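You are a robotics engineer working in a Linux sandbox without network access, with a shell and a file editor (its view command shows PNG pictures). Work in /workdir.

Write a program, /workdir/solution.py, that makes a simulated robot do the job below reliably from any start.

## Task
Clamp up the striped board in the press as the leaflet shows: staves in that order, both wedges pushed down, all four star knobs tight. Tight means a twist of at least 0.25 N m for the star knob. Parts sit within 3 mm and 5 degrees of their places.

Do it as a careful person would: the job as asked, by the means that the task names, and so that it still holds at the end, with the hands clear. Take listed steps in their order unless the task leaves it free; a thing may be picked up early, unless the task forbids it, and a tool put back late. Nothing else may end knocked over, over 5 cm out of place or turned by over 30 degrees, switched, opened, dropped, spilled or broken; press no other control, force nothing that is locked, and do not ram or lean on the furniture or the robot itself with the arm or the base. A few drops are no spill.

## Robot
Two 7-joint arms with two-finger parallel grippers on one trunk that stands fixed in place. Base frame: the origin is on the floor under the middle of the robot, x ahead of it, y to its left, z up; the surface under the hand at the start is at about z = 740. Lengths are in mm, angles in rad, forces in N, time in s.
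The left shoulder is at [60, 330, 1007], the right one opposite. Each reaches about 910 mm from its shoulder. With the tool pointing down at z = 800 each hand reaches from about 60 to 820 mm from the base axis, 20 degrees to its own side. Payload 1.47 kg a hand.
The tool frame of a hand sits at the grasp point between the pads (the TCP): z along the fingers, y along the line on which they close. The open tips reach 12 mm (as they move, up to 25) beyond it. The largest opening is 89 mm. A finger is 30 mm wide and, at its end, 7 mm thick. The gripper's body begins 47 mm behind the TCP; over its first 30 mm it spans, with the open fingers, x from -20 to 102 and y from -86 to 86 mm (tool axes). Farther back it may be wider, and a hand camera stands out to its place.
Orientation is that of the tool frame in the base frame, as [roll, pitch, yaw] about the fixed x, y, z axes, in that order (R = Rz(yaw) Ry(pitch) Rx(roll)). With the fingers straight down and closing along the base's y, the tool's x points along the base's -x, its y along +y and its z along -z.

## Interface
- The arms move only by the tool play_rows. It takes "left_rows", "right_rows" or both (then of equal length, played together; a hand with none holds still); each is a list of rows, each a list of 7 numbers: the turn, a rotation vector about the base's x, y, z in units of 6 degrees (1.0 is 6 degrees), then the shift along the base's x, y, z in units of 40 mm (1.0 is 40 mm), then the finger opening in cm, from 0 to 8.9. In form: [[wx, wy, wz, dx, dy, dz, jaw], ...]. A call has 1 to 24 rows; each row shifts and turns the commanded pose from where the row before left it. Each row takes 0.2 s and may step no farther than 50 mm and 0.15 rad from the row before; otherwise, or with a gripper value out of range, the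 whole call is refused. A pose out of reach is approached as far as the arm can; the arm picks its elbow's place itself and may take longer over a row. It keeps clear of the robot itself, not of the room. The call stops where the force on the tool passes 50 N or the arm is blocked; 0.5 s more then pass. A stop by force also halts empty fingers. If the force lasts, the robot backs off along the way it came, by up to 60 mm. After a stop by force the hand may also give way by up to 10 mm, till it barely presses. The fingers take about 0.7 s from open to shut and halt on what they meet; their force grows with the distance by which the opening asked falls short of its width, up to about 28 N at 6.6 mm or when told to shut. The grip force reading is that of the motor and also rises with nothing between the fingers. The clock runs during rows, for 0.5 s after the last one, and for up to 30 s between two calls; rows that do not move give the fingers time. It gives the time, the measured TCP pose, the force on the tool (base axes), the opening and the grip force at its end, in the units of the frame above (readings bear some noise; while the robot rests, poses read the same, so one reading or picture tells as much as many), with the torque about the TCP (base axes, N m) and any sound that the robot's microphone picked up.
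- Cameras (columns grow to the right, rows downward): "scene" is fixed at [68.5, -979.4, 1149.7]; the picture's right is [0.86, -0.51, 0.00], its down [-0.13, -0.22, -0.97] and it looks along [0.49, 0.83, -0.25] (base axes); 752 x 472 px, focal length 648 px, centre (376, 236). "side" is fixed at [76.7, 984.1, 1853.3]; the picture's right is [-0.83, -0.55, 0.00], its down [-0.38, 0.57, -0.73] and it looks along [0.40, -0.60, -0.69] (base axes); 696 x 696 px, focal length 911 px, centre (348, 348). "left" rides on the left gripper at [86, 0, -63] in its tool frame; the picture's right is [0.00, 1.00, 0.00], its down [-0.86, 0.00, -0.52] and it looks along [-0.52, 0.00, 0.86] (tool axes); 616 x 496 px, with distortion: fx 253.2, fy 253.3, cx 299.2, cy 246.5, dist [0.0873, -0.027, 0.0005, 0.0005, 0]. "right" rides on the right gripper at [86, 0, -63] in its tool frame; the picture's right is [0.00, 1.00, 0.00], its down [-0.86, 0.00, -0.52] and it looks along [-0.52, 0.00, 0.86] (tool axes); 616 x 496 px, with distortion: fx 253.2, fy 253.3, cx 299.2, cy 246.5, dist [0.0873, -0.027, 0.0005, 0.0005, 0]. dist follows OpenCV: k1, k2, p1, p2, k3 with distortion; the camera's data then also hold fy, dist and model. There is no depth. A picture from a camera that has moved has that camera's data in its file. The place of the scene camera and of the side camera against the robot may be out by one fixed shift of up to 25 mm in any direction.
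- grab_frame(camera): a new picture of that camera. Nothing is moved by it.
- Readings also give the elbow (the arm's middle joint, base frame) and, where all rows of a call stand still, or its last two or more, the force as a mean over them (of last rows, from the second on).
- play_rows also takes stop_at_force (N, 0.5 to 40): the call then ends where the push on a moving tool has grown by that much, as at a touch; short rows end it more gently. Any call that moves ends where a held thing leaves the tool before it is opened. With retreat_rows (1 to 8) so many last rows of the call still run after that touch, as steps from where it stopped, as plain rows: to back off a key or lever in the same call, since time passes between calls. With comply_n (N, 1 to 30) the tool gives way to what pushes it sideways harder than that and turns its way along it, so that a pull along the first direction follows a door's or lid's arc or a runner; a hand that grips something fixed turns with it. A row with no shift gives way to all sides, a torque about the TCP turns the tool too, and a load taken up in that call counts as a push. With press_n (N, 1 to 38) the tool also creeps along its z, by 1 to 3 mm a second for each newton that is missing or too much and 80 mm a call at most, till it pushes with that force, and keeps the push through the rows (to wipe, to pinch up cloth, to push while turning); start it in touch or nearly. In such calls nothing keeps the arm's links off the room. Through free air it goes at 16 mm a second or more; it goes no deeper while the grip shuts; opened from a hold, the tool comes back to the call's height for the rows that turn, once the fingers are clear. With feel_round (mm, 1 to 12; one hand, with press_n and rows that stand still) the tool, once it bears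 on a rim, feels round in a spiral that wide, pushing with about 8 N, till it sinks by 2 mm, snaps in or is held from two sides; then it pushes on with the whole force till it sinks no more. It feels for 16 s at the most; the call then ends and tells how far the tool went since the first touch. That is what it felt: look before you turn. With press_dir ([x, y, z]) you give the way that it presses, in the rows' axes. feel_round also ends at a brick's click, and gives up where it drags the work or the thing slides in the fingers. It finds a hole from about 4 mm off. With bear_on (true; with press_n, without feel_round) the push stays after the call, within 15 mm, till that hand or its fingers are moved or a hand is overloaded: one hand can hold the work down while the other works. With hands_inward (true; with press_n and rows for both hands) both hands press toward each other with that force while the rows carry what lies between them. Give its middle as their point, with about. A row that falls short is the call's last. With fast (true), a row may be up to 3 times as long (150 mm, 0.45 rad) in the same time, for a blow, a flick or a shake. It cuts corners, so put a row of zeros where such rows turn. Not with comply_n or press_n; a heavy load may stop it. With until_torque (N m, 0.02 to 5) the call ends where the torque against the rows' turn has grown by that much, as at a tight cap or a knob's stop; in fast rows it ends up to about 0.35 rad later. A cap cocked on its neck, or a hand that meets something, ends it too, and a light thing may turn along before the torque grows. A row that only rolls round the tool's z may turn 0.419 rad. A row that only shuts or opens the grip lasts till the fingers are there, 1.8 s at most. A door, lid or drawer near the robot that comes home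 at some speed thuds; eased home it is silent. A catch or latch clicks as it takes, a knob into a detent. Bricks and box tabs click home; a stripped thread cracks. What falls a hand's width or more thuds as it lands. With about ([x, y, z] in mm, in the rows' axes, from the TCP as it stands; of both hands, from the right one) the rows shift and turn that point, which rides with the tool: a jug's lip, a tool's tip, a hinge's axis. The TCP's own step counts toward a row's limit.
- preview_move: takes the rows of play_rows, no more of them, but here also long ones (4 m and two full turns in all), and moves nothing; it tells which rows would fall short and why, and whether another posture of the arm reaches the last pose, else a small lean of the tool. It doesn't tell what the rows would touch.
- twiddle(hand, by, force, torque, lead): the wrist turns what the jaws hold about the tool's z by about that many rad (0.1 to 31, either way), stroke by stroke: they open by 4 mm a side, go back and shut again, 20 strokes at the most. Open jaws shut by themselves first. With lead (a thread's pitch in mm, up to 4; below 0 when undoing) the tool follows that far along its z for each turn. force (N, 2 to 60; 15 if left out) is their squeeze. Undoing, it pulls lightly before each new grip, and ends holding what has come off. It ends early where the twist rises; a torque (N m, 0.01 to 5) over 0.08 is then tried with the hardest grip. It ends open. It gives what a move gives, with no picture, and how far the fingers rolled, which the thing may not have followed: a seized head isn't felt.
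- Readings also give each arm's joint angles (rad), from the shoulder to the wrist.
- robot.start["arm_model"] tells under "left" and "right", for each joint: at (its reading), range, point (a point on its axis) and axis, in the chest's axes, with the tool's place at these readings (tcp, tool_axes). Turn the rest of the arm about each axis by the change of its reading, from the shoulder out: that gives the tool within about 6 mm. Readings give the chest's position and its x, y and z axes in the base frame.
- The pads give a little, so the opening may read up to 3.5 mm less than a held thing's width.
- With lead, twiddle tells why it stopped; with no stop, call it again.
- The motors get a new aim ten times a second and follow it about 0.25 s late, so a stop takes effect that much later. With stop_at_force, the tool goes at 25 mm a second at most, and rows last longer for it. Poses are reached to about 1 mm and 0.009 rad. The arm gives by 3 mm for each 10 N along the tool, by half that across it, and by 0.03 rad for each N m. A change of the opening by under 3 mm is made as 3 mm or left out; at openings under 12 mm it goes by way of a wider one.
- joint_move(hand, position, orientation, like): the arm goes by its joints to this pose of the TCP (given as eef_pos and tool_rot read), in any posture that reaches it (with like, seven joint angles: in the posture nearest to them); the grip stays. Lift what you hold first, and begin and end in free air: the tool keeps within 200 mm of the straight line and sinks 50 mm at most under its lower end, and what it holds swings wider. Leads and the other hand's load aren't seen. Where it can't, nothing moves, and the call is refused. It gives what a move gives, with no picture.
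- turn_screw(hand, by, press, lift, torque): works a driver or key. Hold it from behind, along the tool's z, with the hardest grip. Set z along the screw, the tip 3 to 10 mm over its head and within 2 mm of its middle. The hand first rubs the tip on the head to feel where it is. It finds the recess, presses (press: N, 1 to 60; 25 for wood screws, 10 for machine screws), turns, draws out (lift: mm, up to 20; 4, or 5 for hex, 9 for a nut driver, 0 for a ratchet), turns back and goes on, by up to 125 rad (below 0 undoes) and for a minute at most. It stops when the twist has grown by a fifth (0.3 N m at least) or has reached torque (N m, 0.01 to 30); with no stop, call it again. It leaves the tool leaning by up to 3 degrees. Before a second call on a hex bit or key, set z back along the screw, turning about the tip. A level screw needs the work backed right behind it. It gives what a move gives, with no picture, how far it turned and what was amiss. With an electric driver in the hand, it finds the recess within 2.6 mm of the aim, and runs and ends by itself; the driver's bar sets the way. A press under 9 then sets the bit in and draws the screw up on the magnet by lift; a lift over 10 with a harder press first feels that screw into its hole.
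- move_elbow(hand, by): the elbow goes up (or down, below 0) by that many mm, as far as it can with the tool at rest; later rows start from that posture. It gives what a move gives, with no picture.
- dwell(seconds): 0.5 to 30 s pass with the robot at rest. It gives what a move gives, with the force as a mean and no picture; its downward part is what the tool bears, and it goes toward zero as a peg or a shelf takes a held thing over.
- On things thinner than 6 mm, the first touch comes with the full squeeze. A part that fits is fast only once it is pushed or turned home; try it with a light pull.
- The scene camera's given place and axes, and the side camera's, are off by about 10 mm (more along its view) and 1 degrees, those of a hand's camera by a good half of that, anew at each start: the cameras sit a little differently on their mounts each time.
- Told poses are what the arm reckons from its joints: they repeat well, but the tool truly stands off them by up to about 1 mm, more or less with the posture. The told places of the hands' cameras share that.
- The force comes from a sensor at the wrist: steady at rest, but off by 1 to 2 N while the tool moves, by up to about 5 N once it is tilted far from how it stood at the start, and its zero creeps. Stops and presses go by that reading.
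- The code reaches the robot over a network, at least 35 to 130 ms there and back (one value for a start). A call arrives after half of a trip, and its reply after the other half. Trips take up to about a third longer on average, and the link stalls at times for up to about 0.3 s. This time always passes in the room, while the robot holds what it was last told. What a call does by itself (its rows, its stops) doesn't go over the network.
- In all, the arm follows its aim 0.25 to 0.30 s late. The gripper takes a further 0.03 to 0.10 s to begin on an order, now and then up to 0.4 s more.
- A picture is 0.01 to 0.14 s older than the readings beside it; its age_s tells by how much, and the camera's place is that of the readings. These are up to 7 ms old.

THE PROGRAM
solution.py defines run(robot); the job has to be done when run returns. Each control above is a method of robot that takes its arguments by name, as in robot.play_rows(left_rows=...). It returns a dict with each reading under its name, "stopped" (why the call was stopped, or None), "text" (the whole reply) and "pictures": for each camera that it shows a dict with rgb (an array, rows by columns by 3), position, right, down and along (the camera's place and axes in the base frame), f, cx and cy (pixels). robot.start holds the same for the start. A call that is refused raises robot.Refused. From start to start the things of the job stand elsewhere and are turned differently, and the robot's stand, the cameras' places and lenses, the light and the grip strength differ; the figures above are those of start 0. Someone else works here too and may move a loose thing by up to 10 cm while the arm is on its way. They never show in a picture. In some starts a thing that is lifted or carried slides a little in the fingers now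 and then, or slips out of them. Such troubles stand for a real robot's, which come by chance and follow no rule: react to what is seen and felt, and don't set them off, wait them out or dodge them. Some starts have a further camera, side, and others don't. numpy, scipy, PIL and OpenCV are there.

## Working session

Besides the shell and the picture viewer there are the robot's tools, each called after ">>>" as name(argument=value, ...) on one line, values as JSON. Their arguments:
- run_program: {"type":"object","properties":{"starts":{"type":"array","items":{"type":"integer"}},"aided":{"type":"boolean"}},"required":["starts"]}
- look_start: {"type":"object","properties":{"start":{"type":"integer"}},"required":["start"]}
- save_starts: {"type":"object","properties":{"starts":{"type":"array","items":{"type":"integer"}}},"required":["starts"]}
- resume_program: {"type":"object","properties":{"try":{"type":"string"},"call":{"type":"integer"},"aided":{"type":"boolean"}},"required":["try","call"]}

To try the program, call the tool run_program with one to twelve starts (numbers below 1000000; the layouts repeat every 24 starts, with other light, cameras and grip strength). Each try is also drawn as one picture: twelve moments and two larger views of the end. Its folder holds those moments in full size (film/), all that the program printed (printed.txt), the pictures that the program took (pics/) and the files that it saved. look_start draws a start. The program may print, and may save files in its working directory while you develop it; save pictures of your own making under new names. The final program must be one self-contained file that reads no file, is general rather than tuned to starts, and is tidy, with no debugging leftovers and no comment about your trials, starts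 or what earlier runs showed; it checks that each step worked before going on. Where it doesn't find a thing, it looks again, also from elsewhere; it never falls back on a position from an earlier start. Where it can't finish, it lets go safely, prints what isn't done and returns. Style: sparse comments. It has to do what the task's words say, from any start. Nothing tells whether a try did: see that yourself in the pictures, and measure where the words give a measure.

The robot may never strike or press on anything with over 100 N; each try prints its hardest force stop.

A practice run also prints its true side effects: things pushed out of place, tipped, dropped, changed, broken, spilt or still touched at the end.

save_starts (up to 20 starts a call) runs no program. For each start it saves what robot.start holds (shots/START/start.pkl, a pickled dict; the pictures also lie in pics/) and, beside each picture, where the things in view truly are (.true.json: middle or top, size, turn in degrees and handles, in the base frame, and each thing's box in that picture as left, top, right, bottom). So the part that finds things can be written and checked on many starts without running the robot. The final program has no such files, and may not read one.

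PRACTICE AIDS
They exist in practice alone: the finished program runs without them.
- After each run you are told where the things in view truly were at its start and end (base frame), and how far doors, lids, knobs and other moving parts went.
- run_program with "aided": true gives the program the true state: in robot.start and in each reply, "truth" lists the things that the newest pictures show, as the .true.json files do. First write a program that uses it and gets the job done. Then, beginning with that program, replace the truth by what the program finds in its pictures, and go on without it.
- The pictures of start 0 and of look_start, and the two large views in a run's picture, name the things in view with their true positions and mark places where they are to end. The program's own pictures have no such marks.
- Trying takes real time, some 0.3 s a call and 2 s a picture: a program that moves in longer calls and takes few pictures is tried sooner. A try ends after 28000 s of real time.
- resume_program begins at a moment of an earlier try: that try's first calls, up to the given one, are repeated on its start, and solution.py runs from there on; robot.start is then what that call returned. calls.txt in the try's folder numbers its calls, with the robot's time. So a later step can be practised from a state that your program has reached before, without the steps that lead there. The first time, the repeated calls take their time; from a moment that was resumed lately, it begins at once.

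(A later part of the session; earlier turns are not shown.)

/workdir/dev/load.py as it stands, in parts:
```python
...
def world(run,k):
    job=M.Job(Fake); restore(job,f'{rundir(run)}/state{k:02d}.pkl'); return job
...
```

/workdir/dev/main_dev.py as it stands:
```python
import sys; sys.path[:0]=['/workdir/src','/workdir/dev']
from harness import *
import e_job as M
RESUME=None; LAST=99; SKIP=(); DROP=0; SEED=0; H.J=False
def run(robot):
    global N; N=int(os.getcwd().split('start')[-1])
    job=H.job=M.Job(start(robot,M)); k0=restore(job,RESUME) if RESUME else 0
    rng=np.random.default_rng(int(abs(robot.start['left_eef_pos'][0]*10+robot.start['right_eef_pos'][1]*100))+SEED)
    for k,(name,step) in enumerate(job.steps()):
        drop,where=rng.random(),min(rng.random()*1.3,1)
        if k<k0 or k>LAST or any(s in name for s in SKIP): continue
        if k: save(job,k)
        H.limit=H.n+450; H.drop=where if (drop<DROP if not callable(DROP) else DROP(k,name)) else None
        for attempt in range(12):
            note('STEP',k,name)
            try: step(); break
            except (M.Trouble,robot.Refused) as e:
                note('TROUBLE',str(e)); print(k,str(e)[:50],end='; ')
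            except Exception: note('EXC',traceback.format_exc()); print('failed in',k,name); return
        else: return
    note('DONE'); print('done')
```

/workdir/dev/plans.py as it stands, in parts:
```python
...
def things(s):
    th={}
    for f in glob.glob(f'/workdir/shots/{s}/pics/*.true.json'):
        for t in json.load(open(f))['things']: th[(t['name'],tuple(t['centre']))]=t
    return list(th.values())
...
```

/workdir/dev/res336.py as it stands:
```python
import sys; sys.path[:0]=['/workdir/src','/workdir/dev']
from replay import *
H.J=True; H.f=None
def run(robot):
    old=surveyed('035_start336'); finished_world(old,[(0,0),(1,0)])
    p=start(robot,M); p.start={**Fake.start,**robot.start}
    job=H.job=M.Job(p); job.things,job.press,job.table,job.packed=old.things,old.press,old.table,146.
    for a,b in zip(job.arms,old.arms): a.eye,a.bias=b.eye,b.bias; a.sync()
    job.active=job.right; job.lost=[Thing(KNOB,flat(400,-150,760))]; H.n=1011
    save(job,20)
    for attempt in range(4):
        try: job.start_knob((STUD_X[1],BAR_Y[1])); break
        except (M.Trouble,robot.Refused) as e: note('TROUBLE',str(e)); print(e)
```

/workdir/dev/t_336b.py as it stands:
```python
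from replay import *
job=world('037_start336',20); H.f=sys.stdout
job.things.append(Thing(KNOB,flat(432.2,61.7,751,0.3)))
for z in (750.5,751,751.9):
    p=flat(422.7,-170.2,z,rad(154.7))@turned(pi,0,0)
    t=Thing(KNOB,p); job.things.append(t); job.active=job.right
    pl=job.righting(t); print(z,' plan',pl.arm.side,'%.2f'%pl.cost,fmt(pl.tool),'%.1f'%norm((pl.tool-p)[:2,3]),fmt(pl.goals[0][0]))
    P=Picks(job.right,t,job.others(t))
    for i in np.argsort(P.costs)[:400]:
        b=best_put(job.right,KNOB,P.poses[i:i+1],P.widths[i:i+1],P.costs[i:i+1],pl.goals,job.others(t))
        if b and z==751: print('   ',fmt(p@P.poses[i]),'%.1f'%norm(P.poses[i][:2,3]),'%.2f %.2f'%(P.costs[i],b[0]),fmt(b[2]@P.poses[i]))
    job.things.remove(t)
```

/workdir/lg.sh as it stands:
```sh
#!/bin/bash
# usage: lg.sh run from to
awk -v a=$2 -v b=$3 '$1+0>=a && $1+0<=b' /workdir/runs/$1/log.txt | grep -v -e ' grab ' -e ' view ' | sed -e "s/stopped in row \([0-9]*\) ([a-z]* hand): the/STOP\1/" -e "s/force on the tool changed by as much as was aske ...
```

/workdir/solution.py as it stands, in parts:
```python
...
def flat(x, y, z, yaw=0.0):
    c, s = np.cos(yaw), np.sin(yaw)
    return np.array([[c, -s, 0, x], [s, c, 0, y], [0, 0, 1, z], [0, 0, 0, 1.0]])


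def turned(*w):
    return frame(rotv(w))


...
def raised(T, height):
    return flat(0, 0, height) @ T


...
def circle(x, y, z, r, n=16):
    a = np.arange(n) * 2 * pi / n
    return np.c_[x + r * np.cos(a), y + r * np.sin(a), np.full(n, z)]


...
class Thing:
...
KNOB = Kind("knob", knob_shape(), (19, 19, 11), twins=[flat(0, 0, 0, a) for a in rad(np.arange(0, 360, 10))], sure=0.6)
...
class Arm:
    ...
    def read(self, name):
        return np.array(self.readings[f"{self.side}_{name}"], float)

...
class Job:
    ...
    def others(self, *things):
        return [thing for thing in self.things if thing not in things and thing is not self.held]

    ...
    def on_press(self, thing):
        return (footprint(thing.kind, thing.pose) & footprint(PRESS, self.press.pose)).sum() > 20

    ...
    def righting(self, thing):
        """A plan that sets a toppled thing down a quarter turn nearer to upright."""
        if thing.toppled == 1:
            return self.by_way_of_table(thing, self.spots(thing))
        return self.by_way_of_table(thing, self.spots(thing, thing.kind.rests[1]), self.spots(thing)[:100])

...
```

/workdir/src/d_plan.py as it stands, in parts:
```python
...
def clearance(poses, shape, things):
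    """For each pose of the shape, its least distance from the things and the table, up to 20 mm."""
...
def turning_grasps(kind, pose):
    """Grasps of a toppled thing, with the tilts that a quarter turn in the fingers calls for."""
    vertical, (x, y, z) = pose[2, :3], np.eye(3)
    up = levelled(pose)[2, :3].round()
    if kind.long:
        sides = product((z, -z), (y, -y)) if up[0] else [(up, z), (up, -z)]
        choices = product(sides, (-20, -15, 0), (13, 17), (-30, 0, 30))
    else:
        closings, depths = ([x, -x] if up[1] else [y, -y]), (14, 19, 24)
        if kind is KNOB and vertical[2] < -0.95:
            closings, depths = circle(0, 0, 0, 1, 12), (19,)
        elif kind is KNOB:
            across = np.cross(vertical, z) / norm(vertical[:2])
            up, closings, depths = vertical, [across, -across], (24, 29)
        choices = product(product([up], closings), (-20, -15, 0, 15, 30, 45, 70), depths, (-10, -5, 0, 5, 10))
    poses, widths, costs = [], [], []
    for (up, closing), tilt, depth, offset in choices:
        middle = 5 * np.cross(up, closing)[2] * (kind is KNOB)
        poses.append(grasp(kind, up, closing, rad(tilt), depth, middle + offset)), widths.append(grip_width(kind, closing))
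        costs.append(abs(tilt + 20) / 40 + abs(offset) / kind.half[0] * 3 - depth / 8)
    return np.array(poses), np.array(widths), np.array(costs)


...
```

```bash
cd /workdir; cp -r src tmp/src_bak8; python - <<'E'
p='/workdir/src/d_plan.py'; s=open(p).read()
a="""        closings, depths = ([x, -x] if up[1] else [y, -y]), (14, 19, 24)
        if kind is KNOB and vertical[2] < -0.95:
            closings, depths = circle(0, 0, 0, 1, 12), (19,)
"""
b="""        closings, depths, offsets = ([x, -x] if up[1] else [y, -y]), (14, 19, 24), (-10, -5, 0, 5, 10)
        if kind is KNOB and vertical[2] < -0.95:  # the star is at the bottom, so the pads have to reach well down
            closings, depths, offsets = circle(0, 0, 0, 1, 12), (20,), (0, 3, 6)
"""
assert a in s; s=s.replace(a,b)
a="(-20, -15, 0, 15, 30, 45, 70), depths, (-10, -5, 0, 5, 10))"
assert a in s; s=s.replace(a,"(-20, -15, 0, 15, 30, 45, 70), depths, offsets)")
open(p,'w').write(s)
E
cd dev; python t_336b.py | grep plan; cat > t_up2.py <<'E'
from replay import *
job=world('037_start336',20); H.f=sys.stdout
rng=np.random.default_rng(0); n=0
for k in range(24):
    x,y=rng.uniform(340,760),rng.uniform(-450,550)
    p=flat(x,y,751+rng.uniform(-1,1),rng.uniform(0,6))@turned(pi,0,0); t=Thing(KNOB,p)
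    if clearance([raised(p,25)],KNOB.shape,job.others())[0]<15 or job.on_press(t): continue
    job.things.append(t); job.active=job.right; t0=time.time()
    pl=job.righting(t); print('%.0f %.0f'%(x,y), (pl.arm.side,'%.2f'%pl.cost,fmt(pl.tool),'%.1f'%norm((pl.tool-p)[:2,3]),fmt(pl.goals[0][0])) if pl else None,'%.1fs'%(time.time()-t0))
    job.things.remove(t)
E
python t_up2.py; cd ..; cp dev/res336.py solution.py
```

```text
750.5  plan left 6.37 <430.7 -169.5 769.4 y4.7 t20.0> 8.0 <460.0 -60.0 759.2 | -0.0 90.0 0.0>
751  plan left 6.37 <430.7 -169.5 769.9 y4.7 t20.0> 8.0 <460.0 -60.0 759.2 | -0.0 90.0 0.0>
751.9  plan left 6.37 <430.7 -169.5 770.8 y4.7 t20.0> 8.0 <460.0 -60.0 759.2 | -0.0 90.0 0.0>
682 463 ('left', '6.11', '<680.1 470.6 770.1 y100.8 t20.0>', '8.0', '<460.0 -60.0 759.2 | -0.0 90.0 0.0>') 10.1s
568 485 ('left', '6.11', '<572.2 492.0 770.5 y60.9 t20.0>', '8.0', '<460.0 -60.0 759.2 | -0.0 90.0 0.0>') 10.2s
700 -416 ('right', '5.17', '<700.2 -424.4 770.3 y-89.6 t20.0>', '8.0', '<430.0 60.0 759.2 | -90.0 90.0 0.0>') 6.0s
352 -326 ('right', '5.17', '<353.6 -333.5 770.2 y-77.5 t20.0>', '8.0', '<430.0 60.0 759.2 | -90.0 90.0 0.0>') 6.4s
397 271 ('right', '5.17', '<389.0 273.3 769.9 y166.7 t20.0>', '8.0', '<430.0 60.0 759.2 | -90.0 90.0 0.0>') 6.3s
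544 439 ('left', '6.11', '<551.2 435.9 770.7 y-27.0 t20.0>', '8.0', '<460.0 -60.0 759.2 | -0.0 90.0 0.0>') 9.5s
580 -128 ('right', '5.17', '<586.7 -132.6 770.0 y-33.8 t20.0>', '8.0', '<430.0 60.0 759.2 | -90.0 90.0 0.0>') 6.7s
504 440 ('left', '6.11', '<507.9 447.5 769.3 y64.2 t20.0>', '8.0', '<460.0 -60.0 759.2 | -0.0 90.0 0.0>') 8.4s
375 383 ('left', '8.83', '<376.8 393.5 770.4 y82.3 t20.0>', '11.0', '<430.0 30.0 759.2 | 90.0 90.0 0.0>') 6.6s
708 -391 ('right', '5.17', '<707.0 -399.3 769.5 y-98.3 t20.0>', '8.0', '<430.0 60.0 759.2 | -90.0 90.0 0.0>') 5.7s
529 346 ('left', '6.11', '<530.8 354.1 769.3 y77.9 t20.0>', '8.0', '<460.0 -60.0 759.2 | -0.0 90.0 0.0>') 10.3s
510 -251 ('right', '5.17', '<517.8 -252.9 769.0 y-10.5 t20.0>', '8.0', '<430.0 60.0 759.2 | -90.0 90.0 0.0>') 6.5s
465 222 ('right', '5.17', '<459.0 226.7 769.3 y143.9 t20.0>', '8.0', '<430.0 60.0 759.2 | -90.0 90.0 0.0>') 6.1s
493 -345 ('right', '5.17', '<500.9 -341.9 770.1 y18.7 t20.0>', '8.0', '<430.0 60.0 759.2 | -90.0 90.0 0.0>') 5.7s
525 505 ('left', '6.11', '<532.9 504.1 769.9 y-3.8 t20.0>', '8.0', '<460.0 -60.0 759.2 | -0.0 90.0 0.0>') 9.1s
600 545 ('left', '6.11', '<608.4 546.2 770.7 y8.2 t20.0>', '8.0', '<460.0 -60.0 759.2 | -0.0 90.0 0.0>') 9.2s
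514 284 ('left', '6.11', '<521.6 287.3 770.3 y20.4 t20.0>', '8.0', '<460.0 -60.0 759.2 | -0.0 90.0 0.0>') 9.1s
388 279 ('right', '5.37', '<392.6 272.3 770.7 y-57.3 t20.0>', '8.0', '<430.0 60.0 759.2 | -90.0 90.0 0.0>') 5.9s
346 414 ('left', '6.11', '<353.2 417.5 770.8 y29.1 t20.0>', '8.0', '<460.0 -60.0 759.2 | -0.0 90.0 0.0>') 10.9s
```

>>> resume_program(try="035_start336", call=1011, aided=true)

```text
start 336: the program ran to its end; ended at 1724 s after 83 calls; force stops 0; side effects: none; picture: runs/040_start336/film.png
truly, at the start (base frame, mm): walnut stave middle [709.0, 430.0, 751.0], turned -97.0 degrees; ash stave middle [863.0, 462.0, 751.0], turned 91.0 degrees; padauk stave middle [546.0, 384.0, 751.0], turned -95.0 degrees; walnut stave middle [659.0, 419.0, 751.0], turned -89.0 degrees; padauk stave middle [400.0, 230.0, 751.0], turned 128.0 degrees; ash stave middle [607.0, 395.0, 751.0], turned 92.0 degrees; walnut stave middle [641.0, -76.0, 751.0], turned 7.0 degrees; yellow wedge middle [738.0, -370.0, 765.0], turned 172.0 degrees; blue clamping bar middle [393.0, -9.0, 751.0], turned 59.0 degrees; yellow wedge middle [676.0, -412.0, 765.0], turned 103.0 degrees; blue clamping bar middle [379.0, -221.0, 751.0], turned 5.0 degrees; star knob middle [677.0, -230.0, 771.0], turned -93.0 degrees; star knob middle [673.0, -300.0, 771.0], turned -93.0 degrees; star knob middle [747.0, -233.0, 771.0], turned -93.0 degrees; star knob middle [743.0, -303.0, 771.0], turned -93.0 degrees; knob holder middle [663.0, -264.0, 755.0], turned -93.0 degrees
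truly, at the end (base frame, mm): walnut stave middle [721.0, 100.0, 769.0], turned -90.0 degrees; ash stave middle [617.0, 100.0, 769.0], turned 90.0 degrees; padauk stave middle [674.0, 100.0, 769.0], turned -90.0 degrees; walnut stave middle [657.0, 100.0, 769.0], turned -90.0 degrees; padauk stave middle [640.0, 100.0, 769.0], turned 90.0 degrees; ash stave middle [697.0, 100.0, 769.0], turned 90.0 degrees; walnut stave middle [593.0, 100.0, 769.0], turned -90.0 degrees; yellow wedge middle [568.0, 59.0, 783.0], turned -90.0 degrees; blue clamping bar middle [648.0, 5.0, 791.0], turned -90.0 degrees; yellow wedge middle [568.0, 143.0, 783.0], turned -90.0 degrees; blue clamping bar middle [648.0, 194.0, 791.0], turned 90.0 degrees; star knob middle [745.0, 5.0, 813.0], turned -99.0 degrees; star knob middle [398.0, 148.0, 751.0], turned 130.0 degrees; star knob middle [549.0, 195.0, 820.0], turned -2.0 degrees; star knob middle [549.0, 5.0, 813.0], turned 83.0 degrees; cell cover middle [440.0, -810.0, 751.0], turned -90.0 degrees
```

```bash
cd /workdir; cp tmp/solution_v5.py solution.py; cat runs/040_start336/printed.txt | head; ./lg.sh 040_start336 1011 1100 | grep -e located -e plan -e gap -e TROUBLE -e hold -e lower -e dropped -e started -e ' knob '
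```

```text
1011 0.0 dropped knob <400.0 -150.0 760.0 | 0.0 0.0 0.0>
1020 1587.6 located knob 0.79 <422.6 -169.9 750.9 y154.5 t0.0>
1020 1587.6 found knob 0.83 <431.7 61.9 751.0 | 0.0 0.0 19.6> 0.43
1020 1587.6 plan left knob False 6.37 <422.6 -169.9 750.9 y154.5 t0.0> <416.0 -174.5 769.7 y-145.5 t20.0> 58.00 <460.0 -60.0 759.2 | -0.0 90.0 0.0>
1026 1614.4 update knob 0.86 <423.9 -171.5 750.9 y154.6 t0.0> [ 1.3 -1.6 0. ]
1031 1621.1 gap 37.50 38.00
1036 1629.0 hold 0.84 <-0.6 1.4 -0.0 | 0.0 0.0 59.3> 0.84 <-0.3 0.6 -0.3 | 0.2 0.1 0.0> 
1040 1634.5 lower [ 0. -0.2 0.3]
1042 1636.7 dropped knob <460.0 -60.0 759.2 | -90.0 29.3 -90.0>
1052 1649.6 located knob 0.74 <460.2 -55.0 757.3 | -93.8 75.5 -93.6>
1052 1649.6 plan right knob False 6.26 <460.2 -55.0 757.3 | -93.8 75.5 -93.6> <476.9 -54.9 779.5 y0.1 t20.0> 58.00 <400.0 150.0 751.0 | 0.0 0.0 0.0>
1057 1665.7 update knob 0.83 <458.0 -53.6 757.3 | -93.8 75.5 -94.2> [-2.2 1.4 0. ]
1062 1672.3 gap 36.30 38.00
1067 1679.3 hold 0.74 <1.8 0.6 0.0 | 0.0 0.0 -1.7> 0.89 <-0.0 0.1 3.2 | -0.3 1.2 -0.1> 
1070 1684.6 lower [0.1 0.6 6.6]
1072 1686.8 plan left knob True 0.23 <431.7 61.9 751.0 | 0.0 0.0 19.6> <431.7 61.9 768.2 y-0.4 t0.0> 58.00 <549.3 195.2 828.0 | 0.0 0.0 -0.1>
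1078 1703.8 update knob 0.85 <432.4 59.3 751.0 | 0.0 0.0 19.8> [ 0.7 -2.6 0. ]
1078 1703.8 update knob 0.86 <399.5 148.1 751.0 | 0.0 0.0 9.9> [-0.5 -1.9 0. ]
1082 1709.8 gap 36.90 38.00
1087 1716.4 hold 0.77 <-0.6 0.2 -0.0 | -0.0 0.0 -0.1> 0.76 <-0.9 0.3 -0.3 | 0.0 0.0 -0.0> 
1090 1721.1 lower [ 0.2 -0.8 2.8]
1090 1721.1 started <-180.9 94.0 80.8 | 0.1 0.1 119.8>
1094 1724.1 knob 0.72 <-181.1 94.8 80.8 | 0.0 0.0 57.6> 80.30
```

```bash
cd /workdir; sed -e "s/^RESUME=None; LAST=99; SKIP=(); DROP=0;/RESUME=None; LAST=99; SKIP=('run it','tighten','again'); DROP=lambda k,name: ('put on' in name and (k+N)%4<2) or k==N%12+1;/" dev/main_dev.py > solution.py; sed -n 4p solution.py; cat dev/harness.py | head -90
```

```text
RESUME=None; LAST=99; SKIP=('run it','tighten','again'); DROP=lambda k,name: ('put on' in name and (k+N)%4<2) or k==N%12+1; SEED=0; H.J=False
import sys,os,glob,pickle,builtins,time,json,traceback,cv2,numpy as np
from scipy.spatial.transform import Rotation
import warnings; warnings.filterwarnings('ignore',message='Gimbal')
np.set_printoptions(precision=1,suppress=True,linewidth=220)
class H: drop=None; job=None; limit=1e9; J=False; f=None; t=0; n=0; truth={}; nview=0; M=None
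def fmt(a):
    if isinstance(a,np.ndarray) and a.shape==(4,4):
        if a[2,2]<-0.2 and a[2,3]>700:
            y,s=H.M.yaw_and_swing(a); return '<%.1f %.1f %.1f y%.1f t%.1f>'%(*a[:3,3],np.degrees(y),np.degrees(np.linalg.norm(s)))
        return '<%.1f %.1f %.1f | %.1f %.1f %.1f>'%(*a[:3,3],*Rotation.from_matrix(a[:3,:3]).as_euler('xyz',degrees=True))
    if isinstance(a,(float,np.floating)): return '%.2f'%a
    return str(a)
def note(tag,*a):
    if H.f is None: return
    if tag=='view':
        v,job=a; im=cv2.resize(v.image.clip(0,255).astype(np.uint8)[...,::-1],None,fx=1.5,fy=1.5,interpolation=cv2.INTER_CUBIC)
        for t in job.things:
            X,uv,_,_=H.M.edge_points(t.kind.shape,v,np.linalg.inv(v.pose)@t.pose,[o for o in job.things if o is not t])
            for p in uv: cv2.circle(im,(int(((p[0]+.5)*1.5-.5)*16),int(((p[1]+.5)*1.5-.5)*16)),12,(255,0,255),-1,cv2.LINE_AA,4)
        cv2.imwrite('v%04d.jpg'%H.n,im); a=('v%04d.jpg'%H.n,)
    print('%4d %6.1f'%(H.n,H.t),tag,*map(fmt,a),file=H.f,flush=True)
builtins.note=note
class Proxy:
    def __init__(s,r): s.r=r; s.start=r.start; s.Refused=r.Refused
    def __getattr__(s,name):
        def call(**kw):
            if H.n>H.limit: raise RuntimeError('step too long')
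            key=[k for k in kw if 'rows' in k]
            if H.drop is not None and name=='play_rows' and H.job.held and len(kw[key[0]])>=6 and 'stop_at_force' not in kw:
                rows=kw[key[0]]; k=int(H.drop*len(rows)); H.drop=None
                k=min(k,22); rows=[r[:6]+[8.9 if i>=k else r[6]] for i,r in enumerate((rows+[[0]*7]*2)[:k+2])]
                note('FORCED DROP',k); s.r.play_rows(**{key[0]:rows}); H.n+=1
                r=dict(call(**{key[0]:[[0]*7]})); r['stopped']='held thing left the tool'; return r
            r=getattr(s.r,name)(**kw); H.n+=1; H.t=r.get('time_s',H.t)
            for t in r.get('truth') or []: pass
            if name=='grab_frame':
                H.truth=r.get('truth') or []; print('%4d %6.1f   . grab'%(H.n,H.t),kw['camera'],file=H.f,flush=True)
                p=r['pictures'][kw['camera']]; pickle.dump(({k:v for k,v in p.items() if k!='rgb'},H.last,H.truth),open('g%04d.pkl'%H.n,'wb')); cv2.imwrite('g%04d.png'%H.n,p['rgb'][...,::-1])
            else:
                H.last={k:v for k,v in r.items() if k not in('pictures','text','truth')}
                h='left' if 'left_rows' in kw or kw.get('hand')=='left' else 'right'; T=np.eye(4); T[:3,:3]=Rotation.from_euler('xyz',r[h+'_tool_rot']).as_matrix(); T[:3,3]=r[h+'_eef_pos']
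                extra=[l for l in r['text'].split('\n') if any(w in l for w in('sound','heard','short','microphone'))]
                print('%4d %6.1f   .'%(H.n,H.t),h[0],len(kw.get(h+'_rows',[])),fmt(T),'F',np.array(r[h+'_contact_force']),'T %.2f %.2f %.2f'%tuple(r[h+'_wrist_torque']),'g',r[h+'_finger_gap'],'J'+','.join('%.1f'%q for q in r[h+'_joint angles']) if H.J else '',{k:v for k,v in kw.items() if 'rows' not in k} or '',r['stopped'] or '',*extra,file=H.f,flush=True)
            return r
        return call
def save(job,k):
    names={t.kind:t.kind.name for t in job.things}
    pickle.dump(dict(things=[(t.kind.name,t.pose,t.loose) for t in job.things],table=job.table,packed=job.packed,knobs={s:job.things.index(t) for s,t in job.knobs.items()},eyes=[vars(a.eye) for a in (job.left,job.right)],aims=[(a.aim,a.opening) for a in (job.left,job.right)],bias=[a.bias for a in (job.left,job.right)],active=job.active and job.active.side,n=H.n,k=k),open('state%02d.pkl'%k,'wb'))
def restore(job,path):
    M=H.M; s=pickle.load(open(path,'rb')); K={k.name:k for k in [*M.STOCK,M.HOLDER,M.PRESS,M.LEAFLET]}
    for n,p,l in s['things']: job.things.append(M.Thing(K[n],p)); job.things[-1].loose=l
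    job.press=job.things[0]; job.table=s['table']; job.packed=s['packed']; job.knobs={k:job.things[i] for k,i in s.get('knobs',{}).items()}; H.n=s['n']
    for a,e,(aim,o) in zip(job.arms,s['eyes'],s['aims']): vars(a.eye).update(e); a.aim=aim; a.opening=o
    for a,b in zip(job.arms,s.get('bias',[])): a.bias=b
    job.active={'left':job.left,'right':job.right}.get(s['active']); return s['k']
def start(robot,M):
    H.M=M; H.f=open('log.txt','w'); return Proxy(robot)
```

>>> run_program(starts=[360,362,364,367,369,371,373,375,378,380], aided=true)

```text
start 360: the program ran to its end; ended at 1109 s after 686 calls; force stops 0; side effects: none; picture: runs/041_start360/film.png
truly, at the start (base frame, mm): walnut stave middle [709.0, 430.0, 751.0], turned -97.0 degrees; ash stave middle [863.0, 462.0, 751.0], turned 91.0 degrees; padauk stave middle [546.0, 383.0, 751.0], turned -95.0 degrees; walnut stave middle [659.0, 419.0, 751.0], turned -89.0 degrees; padauk stave middle [400.0, 230.0, 751.0], turned 128.0 degrees; ash stave middle [607.0, 395.0, 751.0], turned 92.0 degrees; walnut stave middle [641.0, -76.0, 751.0], turned 7.0 degrees; yellow wedge middle [738.0, -370.0, 765.0], turned 172.0 degrees; blue clamping bar middle [393.0, -9.0, 751.0], turned 59.0 degrees; yellow wedge middle [676.0, -412.0, 765.0], turned 103.0 degrees; blue clamping bar middle [379.0, -221.0, 751.0], turned 5.0 degrees; star knob middle [677.0, -230.0, 771.0], turned -93.0 degrees; star knob middle [673.0, -300.0, 771.0], turned -93.0 degrees; star knob middle [747.0, -233.0, 771.0], turned -93.0 degrees; star knob middle [743.0, -303.0, 771.0], turned -93.0 degrees; knob holder middle [663.0, -264.0, 755.0], turned -93.0 degrees
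truly, at the end (base frame, mm): walnut stave middle [593.0, 101.0, 769.0], turned 90.0 degrees; ash stave middle [617.0, 101.0, 769.0], turned 90.0 degrees; padauk stave middle [674.0, 99.0, 769.0], turned -90.0 degrees; walnut stave middle [721.0, 99.0, 769.0], turned -90.0 degrees; padauk stave middle [640.0, 101.0, 769.0], turned 90.0 degrees; ash stave middle [697.0, 100.0, 769.0], turned 90.0 degrees; walnut stave middle [657.0, 100.0, 769.0], turned 90.0 degrees; yellow wedge middle [568.0, 59.0, 783.0], turned -90.0 degrees; blue clamping bar middle [648.0, 5.0, 791.0], turned -90.0 degrees; yellow wedge middle [568.0, 143.0, 783.0], turned -90.0 degrees; blue clamping bar middle [648.0, 195.0, 791.0], turned 90.0 degrees; star knob middle [745.0, 195.0, 820.0], turned 109.0 degrees; star knob middle [549.0, 195.0, 820.0], turned 10.0 degrees; star knob middle [745.0, 5.0, 820.0], turned -130.0 degrees; star knob middle [549.0, 5.0, 820.0], turned 0.0 degrees; cell cover middle [440.0, -810.0, 751.0], turned -90.0 degrees
1 the walnut slipped out; 1 the hand fell short; 1 the hand fell short; 1 the fingers met something on their way down; 13 the knob slipped out; 20 the knob slipped out; done

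start 362: the program ran to its end; ended at 1449 s after 848 calls; force stops 0; side effects: none; picture: runs/041_start362/film.png
truly, at the start (base frame, mm): walnut stave middle [333.0, 236.0, 751.0], turned 100.0 degrees; ash stave middle [753.0, 361.0, 751.0], turned -69.0 degrees; padauk stave middle [557.0, 409.0, 751.0], turned 94.0 degrees; walnut stave middle [658.0, 323.0, 751.0], turned -89.0 degrees; padauk stave middle [516.0, 320.0, 751.0], turned -91.0 degrees; ash stave middle [604.0, 350.0, 751.0], turned -90.0 degrees; walnut stave middle [399.0, -179.0, 751.0], turned -175.0 degrees; yellow wedge middle [555.0, -179.0, 765.0], turned -146.0 degrees; blue clamping bar middle [374.0, -35.0, 751.0], turned 135.0 degrees; yellow wedge middle [665.0, -443.0, 765.0], turned -152.0 degrees; blue clamping bar middle [716.0, -176.0, 751.0], turned -90.0 degrees; star knob middle [671.0, -293.0, 771.0], turned -93.0 degrees; star knob middle [668.0, -363.0, 771.0], turned -93.0 degrees; star knob middle [741.0, -296.0, 771.0], turned -93.0 degrees; star knob middle [738.0, -366.0, 771.0], turned -93.0 degrees; knob holder middle [657.0, -328.0, 755.0], turned -93.0 degrees
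truly, at the end (base frame, mm): walnut stave middle [593.0, 51.0, 769.0], turned 90.0 degrees; ash stave middle [697.0, 50.0, 769.0], turned -90.0 degrees; padauk stave middle [674.0, 49.0, 769.0], turned 90.0 degrees; walnut stave middle [721.0, 49.0, 769.0], turned 90.0 degrees; padauk stave middle [640.0, 50.0, 769.0], turned 90.0 degrees; ash stave middle [617.0, 49.0, 769.0], turned -90.0 degrees; walnut stave middle [657.0, 51.0, 769.0], turned -90.0 degrees; yellow wedge middle [568.0, 93.0, 783.0], turned -90.0 degrees; blue clamping bar middle [648.0, 145.0, 791.0], turned -90.0 degrees; yellow wedge middle [568.0, 9.0, 783.0], turned -90.0 degrees; blue clamping bar middle [647.0, -45.0, 791.0], turned -90.0 degrees; star knob middle [745.0, -45.0, 820.0], turned -71.0 degrees; star knob middle [549.0, 145.0, 820.0], turned -50.0 degrees; star knob middle [549.0, -45.0, 820.0], turned 110.0 degrees; star knob middle [745.0, 145.0, 820.0], turned 109.0 degrees; cell cover middle [440.0, -860.0, 751.0], turned -90.0 degrees
3 the padauk slipped out; 5 the padauk is not in its place; 5 no padauk could be picked up; 15 the knob slipped out; 22 the knob slipped out; done

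start 364: the program ran to its end; ended at 1212 s after 765 calls; force stops 0; side effects: none; picture: runs/041_start364/film.png
truly, at the start (base frame, mm): walnut stave middle [705.0, 413.0, 751.0], turned -92.0 degrees; ash stave middle [780.0, 416.0, 751.0], turned 104.0 degrees; padauk stave middle [597.0, 479.0, 751.0], turned -91.0 degrees; walnut stave middle [636.0, 452.0, 751.0], turned -89.0 degrees; padauk stave middle [472.0, 456.0, 751.0], turned -79.0 degrees; ash stave middle [361.0, 194.0, 751.0], turned 115.0 degrees; walnut stave middle [389.0, -226.0, 751.0], turned 96.0 degrees; yellow wedge middle [842.0, -263.0, 765.0], turned 44.0 degrees; blue clamping bar middle [604.0, -31.0, 751.0], turned -101.0 degrees; yellow wedge middle [557.0, -347.0, 765.0], turned 10.0 degrees; blue clamping bar middle [681.0, -103.0, 751.0], turned -89.0 degrees; star knob middle [671.0, -176.0, 771.0], turned -84.0 degrees; star knob middle [678.0, -246.0, 771.0], turned -84.0 degrees; star knob middle [741.0, -169.0, 771.0], turned -84.0 degrees; star knob middle [748.0, -239.0, 771.0], turned -84.0 degrees; cell cover middle [440.0, -760.0, 751.0], turned -90.0 degrees
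truly, at the end (base frame, mm): walnut stave middle [721.0, 150.0, 769.0], turned -90.0 degrees; ash stave middle [617.0, 151.0, 769.0], turned -90.0 degrees; padauk stave middle [640.0, 149.0, 769.0], turned 90.0 degrees; walnut stave middle [657.0, 149.0, 769.0], turned -90.0 degrees; padauk stave middle [674.0, 149.0, 769.0], turned -90.0 degrees; ash stave middle [697.0, 151.0, 769.0], turned 90.0 degrees; walnut stave middle [593.0, 150.0, 769.0], turned -90.0 degrees; yellow wedge middle [568.0, 191.0, 783.0], turned -90.0 degrees; blue clamping bar middle [648.0, 55.0, 791.0], turned -90.0 degrees; yellow wedge middle [568.0, 107.0, 783.0], turned -90.0 degrees; blue clamping bar middle [647.0, 245.0, 791.0], turned -90.0 degrees; star knob middle [549.0, 245.0, 820.0], turned 80.0 degrees; star knob middle [745.0, 55.0, 820.0], turned 9.0 degrees; star knob middle [549.0, 55.0, 820.0], turned 90.0 degrees; star knob middle [745.0, 245.0, 820.0], turned 40.0 degrees; cell cover middle [440.0, -760.0, 751.0], turned -90.0 degrees
5 the padauk slipped out; 13 the knob slipped out; 20 the knob slipped out; done

start 367: the program ran to its end; ended at 1257 s after 782 calls; force stops 0; side effects: none; picture: runs/041_start367/film.png
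truly, at the start (base frame, mm): walnut stave middle [759.0, 337.0, 751.0], turned -89.0 degrees; ash stave middle [857.0, 372.0, 751.0], turned -76.0 degrees; padauk stave middle [558.0, 336.0, 751.0], turned -88.0 degrees; walnut stave middle [716.0, 334.0, 751.0], turned -90.0 degrees; padauk stave middle [412.0, 280.0, 751.0], turned -68.0 degrees; ash stave middle [608.0, 338.0, 751.0], turned -92.0 degrees; walnut stave middle [373.0, 42.0, 751.0], turned -107.0 degrees; yellow wedge middle [520.0, -255.0, 765.0], turned -5.0 degrees; blue clamping bar middle [691.0, -143.0, 751.0], turned -84.0 degrees; yellow wedge middle [547.0, -432.0, 765.0], turned 71.0 degrees; blue clamping bar middle [425.0, -231.0, 751.0], turned 165.0 degrees; star knob middle [685.0, -222.0, 771.0], turned -87.0 degrees; star knob middle [689.0, -292.0, 771.0], turned -87.0 degrees; star knob middle [755.0, -218.0, 771.0], turned -87.0 degrees; star knob middle [759.0, -288.0, 771.0], turned -87.0 degrees; knob holder middle [675.0, -258.0, 755.0], turned -87.0 degrees
truly, at the end (base frame, mm): walnut stave middle [657.0, 49.0, 769.0], turned -90.0 degrees; ash stave middle [617.0, 49.0, 769.0], turned -90.0 degrees; padauk stave middle [674.0, 50.0, 769.0], turned 90.0 degrees; walnut stave middle [721.0, 49.0, 769.0], turned -90.0 degrees; padauk stave middle [640.0, 49.0, 769.0], turned -90.0 degrees; ash stave middle [697.0, 50.0, 769.0], turned -90.0 degrees; walnut stave middle [593.0, 50.0, 769.0], turned -90.0 degrees; yellow wedge middle [568.0, 9.0, 783.0], turned -90.0 degrees; blue clamping bar middle [648.0, -45.0, 791.0], turned -90.0 degrees; yellow wedge middle [568.0, 93.0, 783.0], turned -90.0 degrees; blue clamping bar middle [648.0, 145.0, 791.0], turned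 -90.0 degrees; star knob middle [549.0, 145.0, 820.0], turned 131.0 degrees; star knob middle [745.0, -45.0, 820.0], turned -110.0 degrees; star knob middle [549.0, -45.0, 820.0], turned 50.0 degrees; star knob middle [745.0, 145.0, 820.0], turned -21.0 degrees; cell cover middle [440.0, -860.0, 751.0], turned -90.0 degrees
3 the padauk slipped out; 7 the walnut cannot be set in its place as it is hel; 8 the wedge slipped out; 13 the knob slipped out; 22 the knob slipped out; done

start 369: the program ran to its end; ended at 1011 s after 656 calls; force stops 0; side effects: none; picture: runs/041_start369/film.png
truly, at the start (base frame, mm): walnut stave middle [769.0, 321.0, 751.0], turned -108.0 degrees; ash stave middle [913.0, 337.0, 751.0], turned -48.0 degrees; padauk stave middle [390.0, 222.0, 751.0], turned 77.0 degrees; walnut stave middle [608.0, 341.0, 751.0], turned 97.0 degrees; padauk stave middle [505.0, 350.0, 751.0], turned -90.0 degrees; ash stave middle [463.0, 156.0, 751.0], turned -91.0 degrees; walnut stave middle [408.0, -229.0, 751.0], turned 152.0 degrees; yellow wedge middle [438.0, -88.0, 765.0], turned -83.0 degrees; blue clamping bar middle [635.0, -134.0, 751.0], turned -92.0 degrees; yellow wedge middle [679.0, -213.0, 765.0], turned 108.0 degrees; blue clamping bar middle [603.0, -490.0, 751.0], turned 53.0 degrees; star knob middle [690.0, -290.0, 771.0], turned -90.0 degrees; star knob middle [690.0, -360.0, 771.0], turned -90.0 degrees; star knob middle [760.0, -290.0, 771.0], turned -90.0 degrees; star knob middle [760.0, -360.0, 771.0], turned -90.0 degrees
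truly, at the end (base frame, mm): walnut stave middle [657.0, 50.0, 769.0], turned -90.0 degrees; ash stave middle [617.0, 51.0, 769.0], turned -90.0 degrees; padauk stave middle [640.0, 50.0, 769.0], turned -90.0 degrees; walnut stave middle [721.0, 48.0, 769.0], turned 90.0 degrees; padauk stave middle [674.0, 49.0, 769.0], turned 90.0 degrees; ash stave middle [697.0, 50.0, 769.0], turned 90.0 degrees; walnut stave middle [593.0, 51.0, 769.0], turned 90.0 degrees; yellow wedge middle [568.0, 9.0, 783.0], turned -90.0 degrees; blue clamping bar middle [647.0, -45.0, 791.0], turned -90.0 degrees; yellow wedge middle [568.0, 93.0, 783.0], turned -90.0 degrees; blue clamping bar middle [648.0, 145.0, 791.0], turned 90.0 degrees; star knob middle [745.0, -45.0, 820.0], turned -100.0 degrees; star knob middle [549.0, 145.0, 820.0], turned -30.0 degrees; star knob middle [549.0, -45.0, 820.0], turned 8.0 degrees; star knob middle [745.0, 145.0, 820.0], turned -41.0 degrees; cell cover middle [440.0, -860.0, 751.0], turned -90.0 degrees
15 the knob slipped out; 20 the knob slipped out; done

start 371: the program ran to its end; ended at 1647 s after 1027 calls; force stops 0; side effects: none; picture: runs/041_start371/film.png
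truly, at the start (base frame, mm): walnut stave middle [724.0, 383.0, 751.0], turned 95.0 degrees; ash stave middle [908.0, 421.0, 751.0], turned 12.0 degrees; padauk stave middle [403.0, 416.0, 751.0], turned -71.0 degrees; walnut stave middle [654.0, 406.0, 751.0], turned -88.0 degrees; padauk stave middle [491.0, 503.0, 751.0], turned 93.0 degrees; ash stave middle [582.0, 435.0, 751.0], turned -101.0 degrees; walnut stave middle [364.0, -240.0, 751.0], turned -63.0 degrees; yellow wedge middle [701.0, -406.0, 765.0], turned 33.0 degrees; blue clamping bar middle [389.0, 42.0, 751.0], turned -125.0 degrees; yellow wedge middle [461.0, -265.0, 765.0], turned 145.0 degrees; blue clamping bar middle [572.0, -98.0, 751.0], turned -81.0 degrees; star knob middle [700.0, -245.0, 771.0], turned -91.0 degrees; star knob middle [699.0, -315.0, 771.0], turned -91.0 degrees; star knob middle [770.0, -246.0, 771.0], turned -91.0 degrees; star knob middle [769.0, -316.0, 771.0], turned -91.0 degrees; cell cover middle [440.0, -810.0, 751.0], turned -90.0 degrees
truly, at the end (base frame, mm): walnut stave middle [721.0, 99.0, 769.0], turned 90.0 degrees; ash stave middle [617.0, 99.0, 769.0], turned -90.0 degrees; padauk stave middle [640.0, 101.0, 769.0], turned -90.0 degrees; walnut stave middle [657.0, 99.0, 769.0], turned -90.0 degrees; padauk stave middle [674.0, 100.0, 769.0], turned 90.0 degrees; ash stave middle [697.0, 100.0, 769.0], turned -90.0 degrees; walnut stave middle [593.0, 99.0, 769.0], turned 90.0 degrees; yellow wedge middle [568.0, 59.0, 783.0], turned -90.0 degrees; blue clamping bar middle [647.0, 194.0, 791.0], turned -90.0 degrees; yellow wedge middle [568.0, 143.0, 785.0], turned -91.0 degrees; blue clamping bar middle [648.0, 5.0, 791.0], turned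 -90.0 degrees; star knob middle [549.0, 5.0, 820.0], turned 129.0 degrees; star knob middle [549.0, 195.0, 820.0], turned -110.0 degrees; star knob middle [745.0, 5.0, 820.0], turned -54.0 degrees; star knob middle [745.0, 195.0, 820.0], turned -50.0 degrees; cell cover middle [440.0, -810.0, 751.0], turned -90.0 degrees
12 the bar slipped out; 12 the bar slipped out; 12 the bar slipped out; 13 the knob slipped out; 15 the knob slipped out; 22 the knob slipped out; 22 the knob slipped out; 22 the fingers did not close on the knob; 22 the fingers did not close on the knob; 22 the fingers did not close on the knob; 22 the fingers did not close on the knob; 22 the fingers did not close on the knob; 22 the fingers did not close on the knob; 22 the fingers did not close on the knob; 22 the fingers did not close on the knob; done

start 373: the program ran to its end; ended at 975 s after 600 calls; force stops 0; side effects: none; picture: runs/041_start373/film.png
truly, at the start (base frame, mm): walnut stave middle [704.0, 338.0, 751.0], turned -85.0 degrees; ash stave middle [821.0, 435.0, 751.0], turned -94.0 degrees; padauk stave middle [524.0, 433.0, 751.0], turned -93.0 degrees; walnut stave middle [658.0, 350.0, 751.0], turned -90.0 degrees; padauk stave middle [428.0, 280.0, 751.0], turned 72.0 degrees; ash stave middle [593.0, 388.0, 751.0], turned -102.0 degrees; walnut stave middle [351.0, -165.0, 751.0], turned 142.0 degrees; yellow wedge middle [581.0, -129.0, 765.0], turned -110.0 degrees; blue clamping bar middle [850.0, -305.0, 751.0], turned -2.0 degrees; yellow wedge middle [635.0, -395.0, 765.0], turned -98.0 degrees; blue clamping bar middle [692.0, -190.0, 751.0], turned -85.0 degrees; star knob middle [663.0, -264.0, 771.0], turned -88.0 degrees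; star knob middle [665.0, -334.0, 771.0], turned -88.0 degrees; star knob middle [733.0, -262.0, 771.0], turned -88.0 degrees; star knob middle [735.0, -332.0, 771.0], turned -88.0 degrees; cell cover middle [440.0, -860.0, 751.0], turned -90.0 degrees
truly, at the end (base frame, mm): walnut stave middle [721.0, 49.0, 769.0], turned 90.0 degrees; ash stave middle [617.0, 50.0, 769.0], turned 90.0 degrees; padauk stave middle [674.0, 49.0, 769.0], turned -90.0 degrees; walnut stave middle [657.0, 50.0, 769.0], turned -90.0 degrees; padauk stave middle [640.0, 50.0, 769.0], turned -90.0 degrees; ash stave middle [697.0, 49.0, 769.0], turned -90.0 degrees; walnut stave middle [593.0, 50.0, 769.0], turned 90.0 degrees; yellow wedge middle [568.0, 92.0, 783.0], turned -90.0 degrees; blue clamping bar middle [647.0, 145.0, 791.0], turned -90.0 degrees; yellow wedge middle [568.0, 9.0, 783.0], turned -90.0 degrees; blue clamping bar middle [648.0, -45.0, 791.0], turned -90.0 degrees; star knob middle [745.0, 145.0, 820.0], turned 131.0 degrees; star knob middle [745.0, -45.0, 820.0], turned -90.0 degrees; star knob middle [549.0, 145.0, 820.0], turned 178.0 degrees; star knob middle [549.0, -45.0, 820.0], turned 91.0 degrees; cell cover middle [440.0, -860.0, 751.0], turned -90.0 degrees
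2 the ash slipped out; 15 the knob slipped out; 20 the knob slipped out; done

start 375: the program ran to its end; ended at 1118 s after 695 calls; force stops 0; side effects: none; picture: runs/041_start375/film.png
truly, at the start (base frame, mm): walnut stave middle [706.0, 400.0, 751.0], turned -90.0 degrees; ash stave middle [751.0, 380.0, 751.0], turned -88.0 degrees; padauk stave middle [814.0, 381.0, 751.0], turned -90.0 degrees; walnut stave middle [657.0, 416.0, 751.0], turned 89.0 degrees; padauk stave middle [387.0, 424.0, 751.0], turned -23.0 degrees; ash stave middle [603.0, 405.0, 751.0], turned -89.0 degrees; walnut stave middle [489.0, -227.0, 751.0], turned -86.0 degrees; yellow wedge middle [776.0, -80.0, 765.0], turned -74.0 degrees; blue clamping bar middle [426.0, -144.0, 751.0], turned 172.0 degrees; yellow wedge middle [841.0, -369.0, 765.0], turned 155.0 degrees; blue clamping bar middle [650.0, -136.0, 751.0], turned -89.0 degrees; star knob middle [680.0, -229.0, 771.0], turned -90.0 degrees; star knob middle [680.0, -299.0, 771.0], turned -90.0 degrees; star knob middle [750.0, -228.0, 771.0], turned -90.0 degrees; star knob middle [750.0, -298.0, 771.0], turned -90.0 degrees; cell cover middle [440.0, -810.0, 751.0], turned -90.0 degrees
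truly, at the end (base frame, mm): walnut stave middle [657.0, 99.0, 769.0], turned 90.0 degrees; ash stave middle [617.0, 99.0, 769.0], turned 90.0 degrees; padauk stave middle [640.0, 100.0, 769.0], turned -90.0 degrees; walnut stave middle [721.0, 100.0, 769.0], turned 90.0 degrees; padauk stave middle [674.0, 99.0, 769.0], turned -90.0 degrees; ash stave middle [697.0, 100.0, 769.0], turned -90.0 degrees; walnut stave middle [593.0, 101.0, 769.0], turned -90.0 degrees; yellow wedge middle [568.0, 59.0, 783.0], turned -90.0 degrees; blue clamping bar middle [646.0, 195.0, 791.0], turned -90.0 degrees; yellow wedge middle [568.0, 143.0, 783.0], turned -90.0 degrees; blue clamping bar middle [647.0, 6.0, 791.0], turned -90.0 degrees; star knob middle [549.0, 195.0, 820.0], turned -110.0 degrees; star knob middle [745.0, 5.0, 820.0], turned -111.0 degrees; star knob middle [549.0, 5.0, 820.0], turned 41.0 degrees; star knob middle [745.0, 195.0, 820.0], turned 40.0 degrees; cell cover middle [440.0, -810.0, 751.0], turned -90.0 degrees
4 the walnut slipped out; 13 the knob slipped out; 22 the knob slipped out; done

start 378: the program ran to its end; ended at 577 s after 370 calls; force stops 0; side effects: none; picture: runs/041_start378/film.png
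truly, at the start (base frame, mm): walnut stave middle [703.0, 387.0, 751.0], turned -95.0 degrees; ash stave middle [761.0, 430.0, 751.0], turned -87.0 degrees; padauk stave middle [493.0, 444.0, 751.0], turned -100.0 degrees; walnut stave middle [637.0, 384.0, 751.0], turned -84.0 degrees; padauk stave middle [382.0, 184.0, 751.0], turned 82.0 degrees; ash stave middle [569.0, 436.0, 751.0], turned -95.0 degrees; walnut stave middle [537.0, -406.0, 751.0], turned -6.0 degrees; yellow wedge middle [850.0, -281.0, 765.0], turned 65.0 degrees; blue clamping bar middle [407.0, -11.0, 751.0], turned 63.0 degrees; yellow wedge middle [879.0, -206.0, 765.0], turned 3.0 degrees; blue clamping bar middle [720.0, -105.0, 751.0], turned -75.0 degrees; star knob middle [658.0, -224.0, 771.0], turned -95.0 degrees; star knob middle [652.0, -294.0, 771.0], turned -95.0 degrees; star knob middle [728.0, -231.0, 771.0], turned -95.0 degrees; star knob middle [721.0, -300.0, 771.0], turned -95.0 degrees; knob holder middle [643.0, -258.0, 755.0], turned -95.0 degrees
truly, at the end (base frame, mm): walnut stave middle [721.0, 99.0, 769.0], turned -90.0 degrees; ash stave middle [617.0, 100.0, 769.0], turned -90.0 degrees; padauk stave middle [674.0, 99.0, 769.0], turned 90.0 degrees; walnut stave middle [657.0, 100.0, 769.0], turned -90.0 degrees; padauk stave middle [640.0, 98.0, 769.0], turned 90.0 degrees; ash stave middle [697.0, 99.0, 769.0], turned -90.0 degrees; walnut stave middle [582.0, 99.0, 769.0], turned 90.0 degrees; yellow wedge middle [850.0, -281.0, 765.0], turned 65.0 degrees; blue clamping bar middle [430.0, 60.0, 751.0], turned 0.0 degrees; yellow wedge middle [879.0, -206.0, 765.0], turned 3.0 degrees; blue clamping bar middle [720.0, -105.0, 751.0], turned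 -75.0 degrees; star knob middle [658.0, -224.0, 771.0], turned -95.0 degrees; star knob middle [652.0, -294.0, 771.0], turned -95.0 degrees; star knob middle [728.0, -231.0, 771.0], turned -95.0 degrees; star knob middle [721.0, -300.0, 771.0], turned -95.0 degrees; press leaflet middle [907.0, 178.0, 873.0], turned -87.0 degrees
3 the fingers did not close on the padauk; 7 the walnut slipped out; 7 the walnut cannot be reached; 7 the walnut cannot be reached; 7 the walnut cannot be reached; 7 the walnut cannot be reached; 7 the walnut cannot be reached; 7 the walnut cannot be reached; 7 the walnut cannot be reached; 7 the walnut cannot be reached; 7 the walnut cannot be reached; 7 the walnut cannot be reached; 7 the walnut cannot be reached;

start 380: the program ran to its end; ended at 970 s after 612 calls; force stops 0; side effects: none; picture: runs/041_start380/film.png
truly, at the start (base frame, mm): walnut stave middle [388.0, 143.0, 751.0], turned 83.0 degrees; ash stave middle [815.0, 466.0, 751.0], turned 118.0 degrees; padauk stave middle [548.0, 408.0, 751.0], turned -89.0 degrees; walnut stave middle [671.0, 371.0, 751.0], turned -85.0 degrees; padauk stave middle [467.0, 532.0, 751.0], turned -75.0 degrees; ash stave middle [600.0, 421.0, 751.0], turned -84.0 degrees; walnut stave middle [409.0, -274.0, 751.0], turned 82.0 degrees; yellow wedge middle [916.0, -241.0, 765.0], turned -81.0 degrees; blue clamping bar middle [661.0, -81.0, 751.0], turned 93.0 degrees; yellow wedge middle [558.0, -145.0, 765.0], turned 42.0 degrees; blue clamping bar middle [719.0, -183.0, 751.0], turned -91.0 degrees; star knob middle [679.0, -282.0, 771.0], turned -107.0 degrees; star knob middle [659.0, -349.0, 771.0], turned -107.0 degrees; star knob middle [746.0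, -302.0, 771.0], turned -107.0 degrees; star knob middle [726.0, -369.0, 771.0], turned -107.0 degrees; knob holder middle [657.0, -312.0, 755.0], turned -107.0 degrees
truly, at the end (base frame, mm): walnut stave middle [657.0, 99.0, 769.0], turned 90.0 degrees; ash stave middle [617.0, 100.0, 769.0], turned -90.0 degrees; padauk stave middle [674.0, 100.0, 769.0], turned -90.0 degrees; walnut stave middle [721.0, 100.0, 769.0], turned -90.0 degrees; padauk stave middle [640.0, 101.0, 769.0], turned -90.0 degrees; ash stave middle [697.0, 101.0, 769.0], turned -90.0 degrees; walnut stave middle [593.0, 101.0, 769.0], turned 90.0 degrees; yellow wedge middle [568.0, 142.0, 783.0], turned -90.0 degrees; blue clamping bar middle [648.0, 194.0, 791.0], turned 90.0 degrees; yellow wedge middle [568.0, 59.0, 783.0], turned -90.0 degrees; blue clamping bar middle [647.0, 5.0, 791.0], turned -90.0 degrees; star knob middle [745.0, 5.0, 820.0], turned -148.0 degrees; star knob middle [549.0, 195.0, 820.0], turned -110.0 degrees; star knob middle [745.0, 195.0, 820.0], turned 109.0 degrees; star knob middle [549.0, 5.0, 820.0], turned 139.0 degrees; cell cover middle [440.0, -810.0, 751.0], turned -90.0 degrees
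9 the wedge slipped out; 9 the wedge slipped out; 13 the knob slipped out; 20 the knob slipped out; done
```

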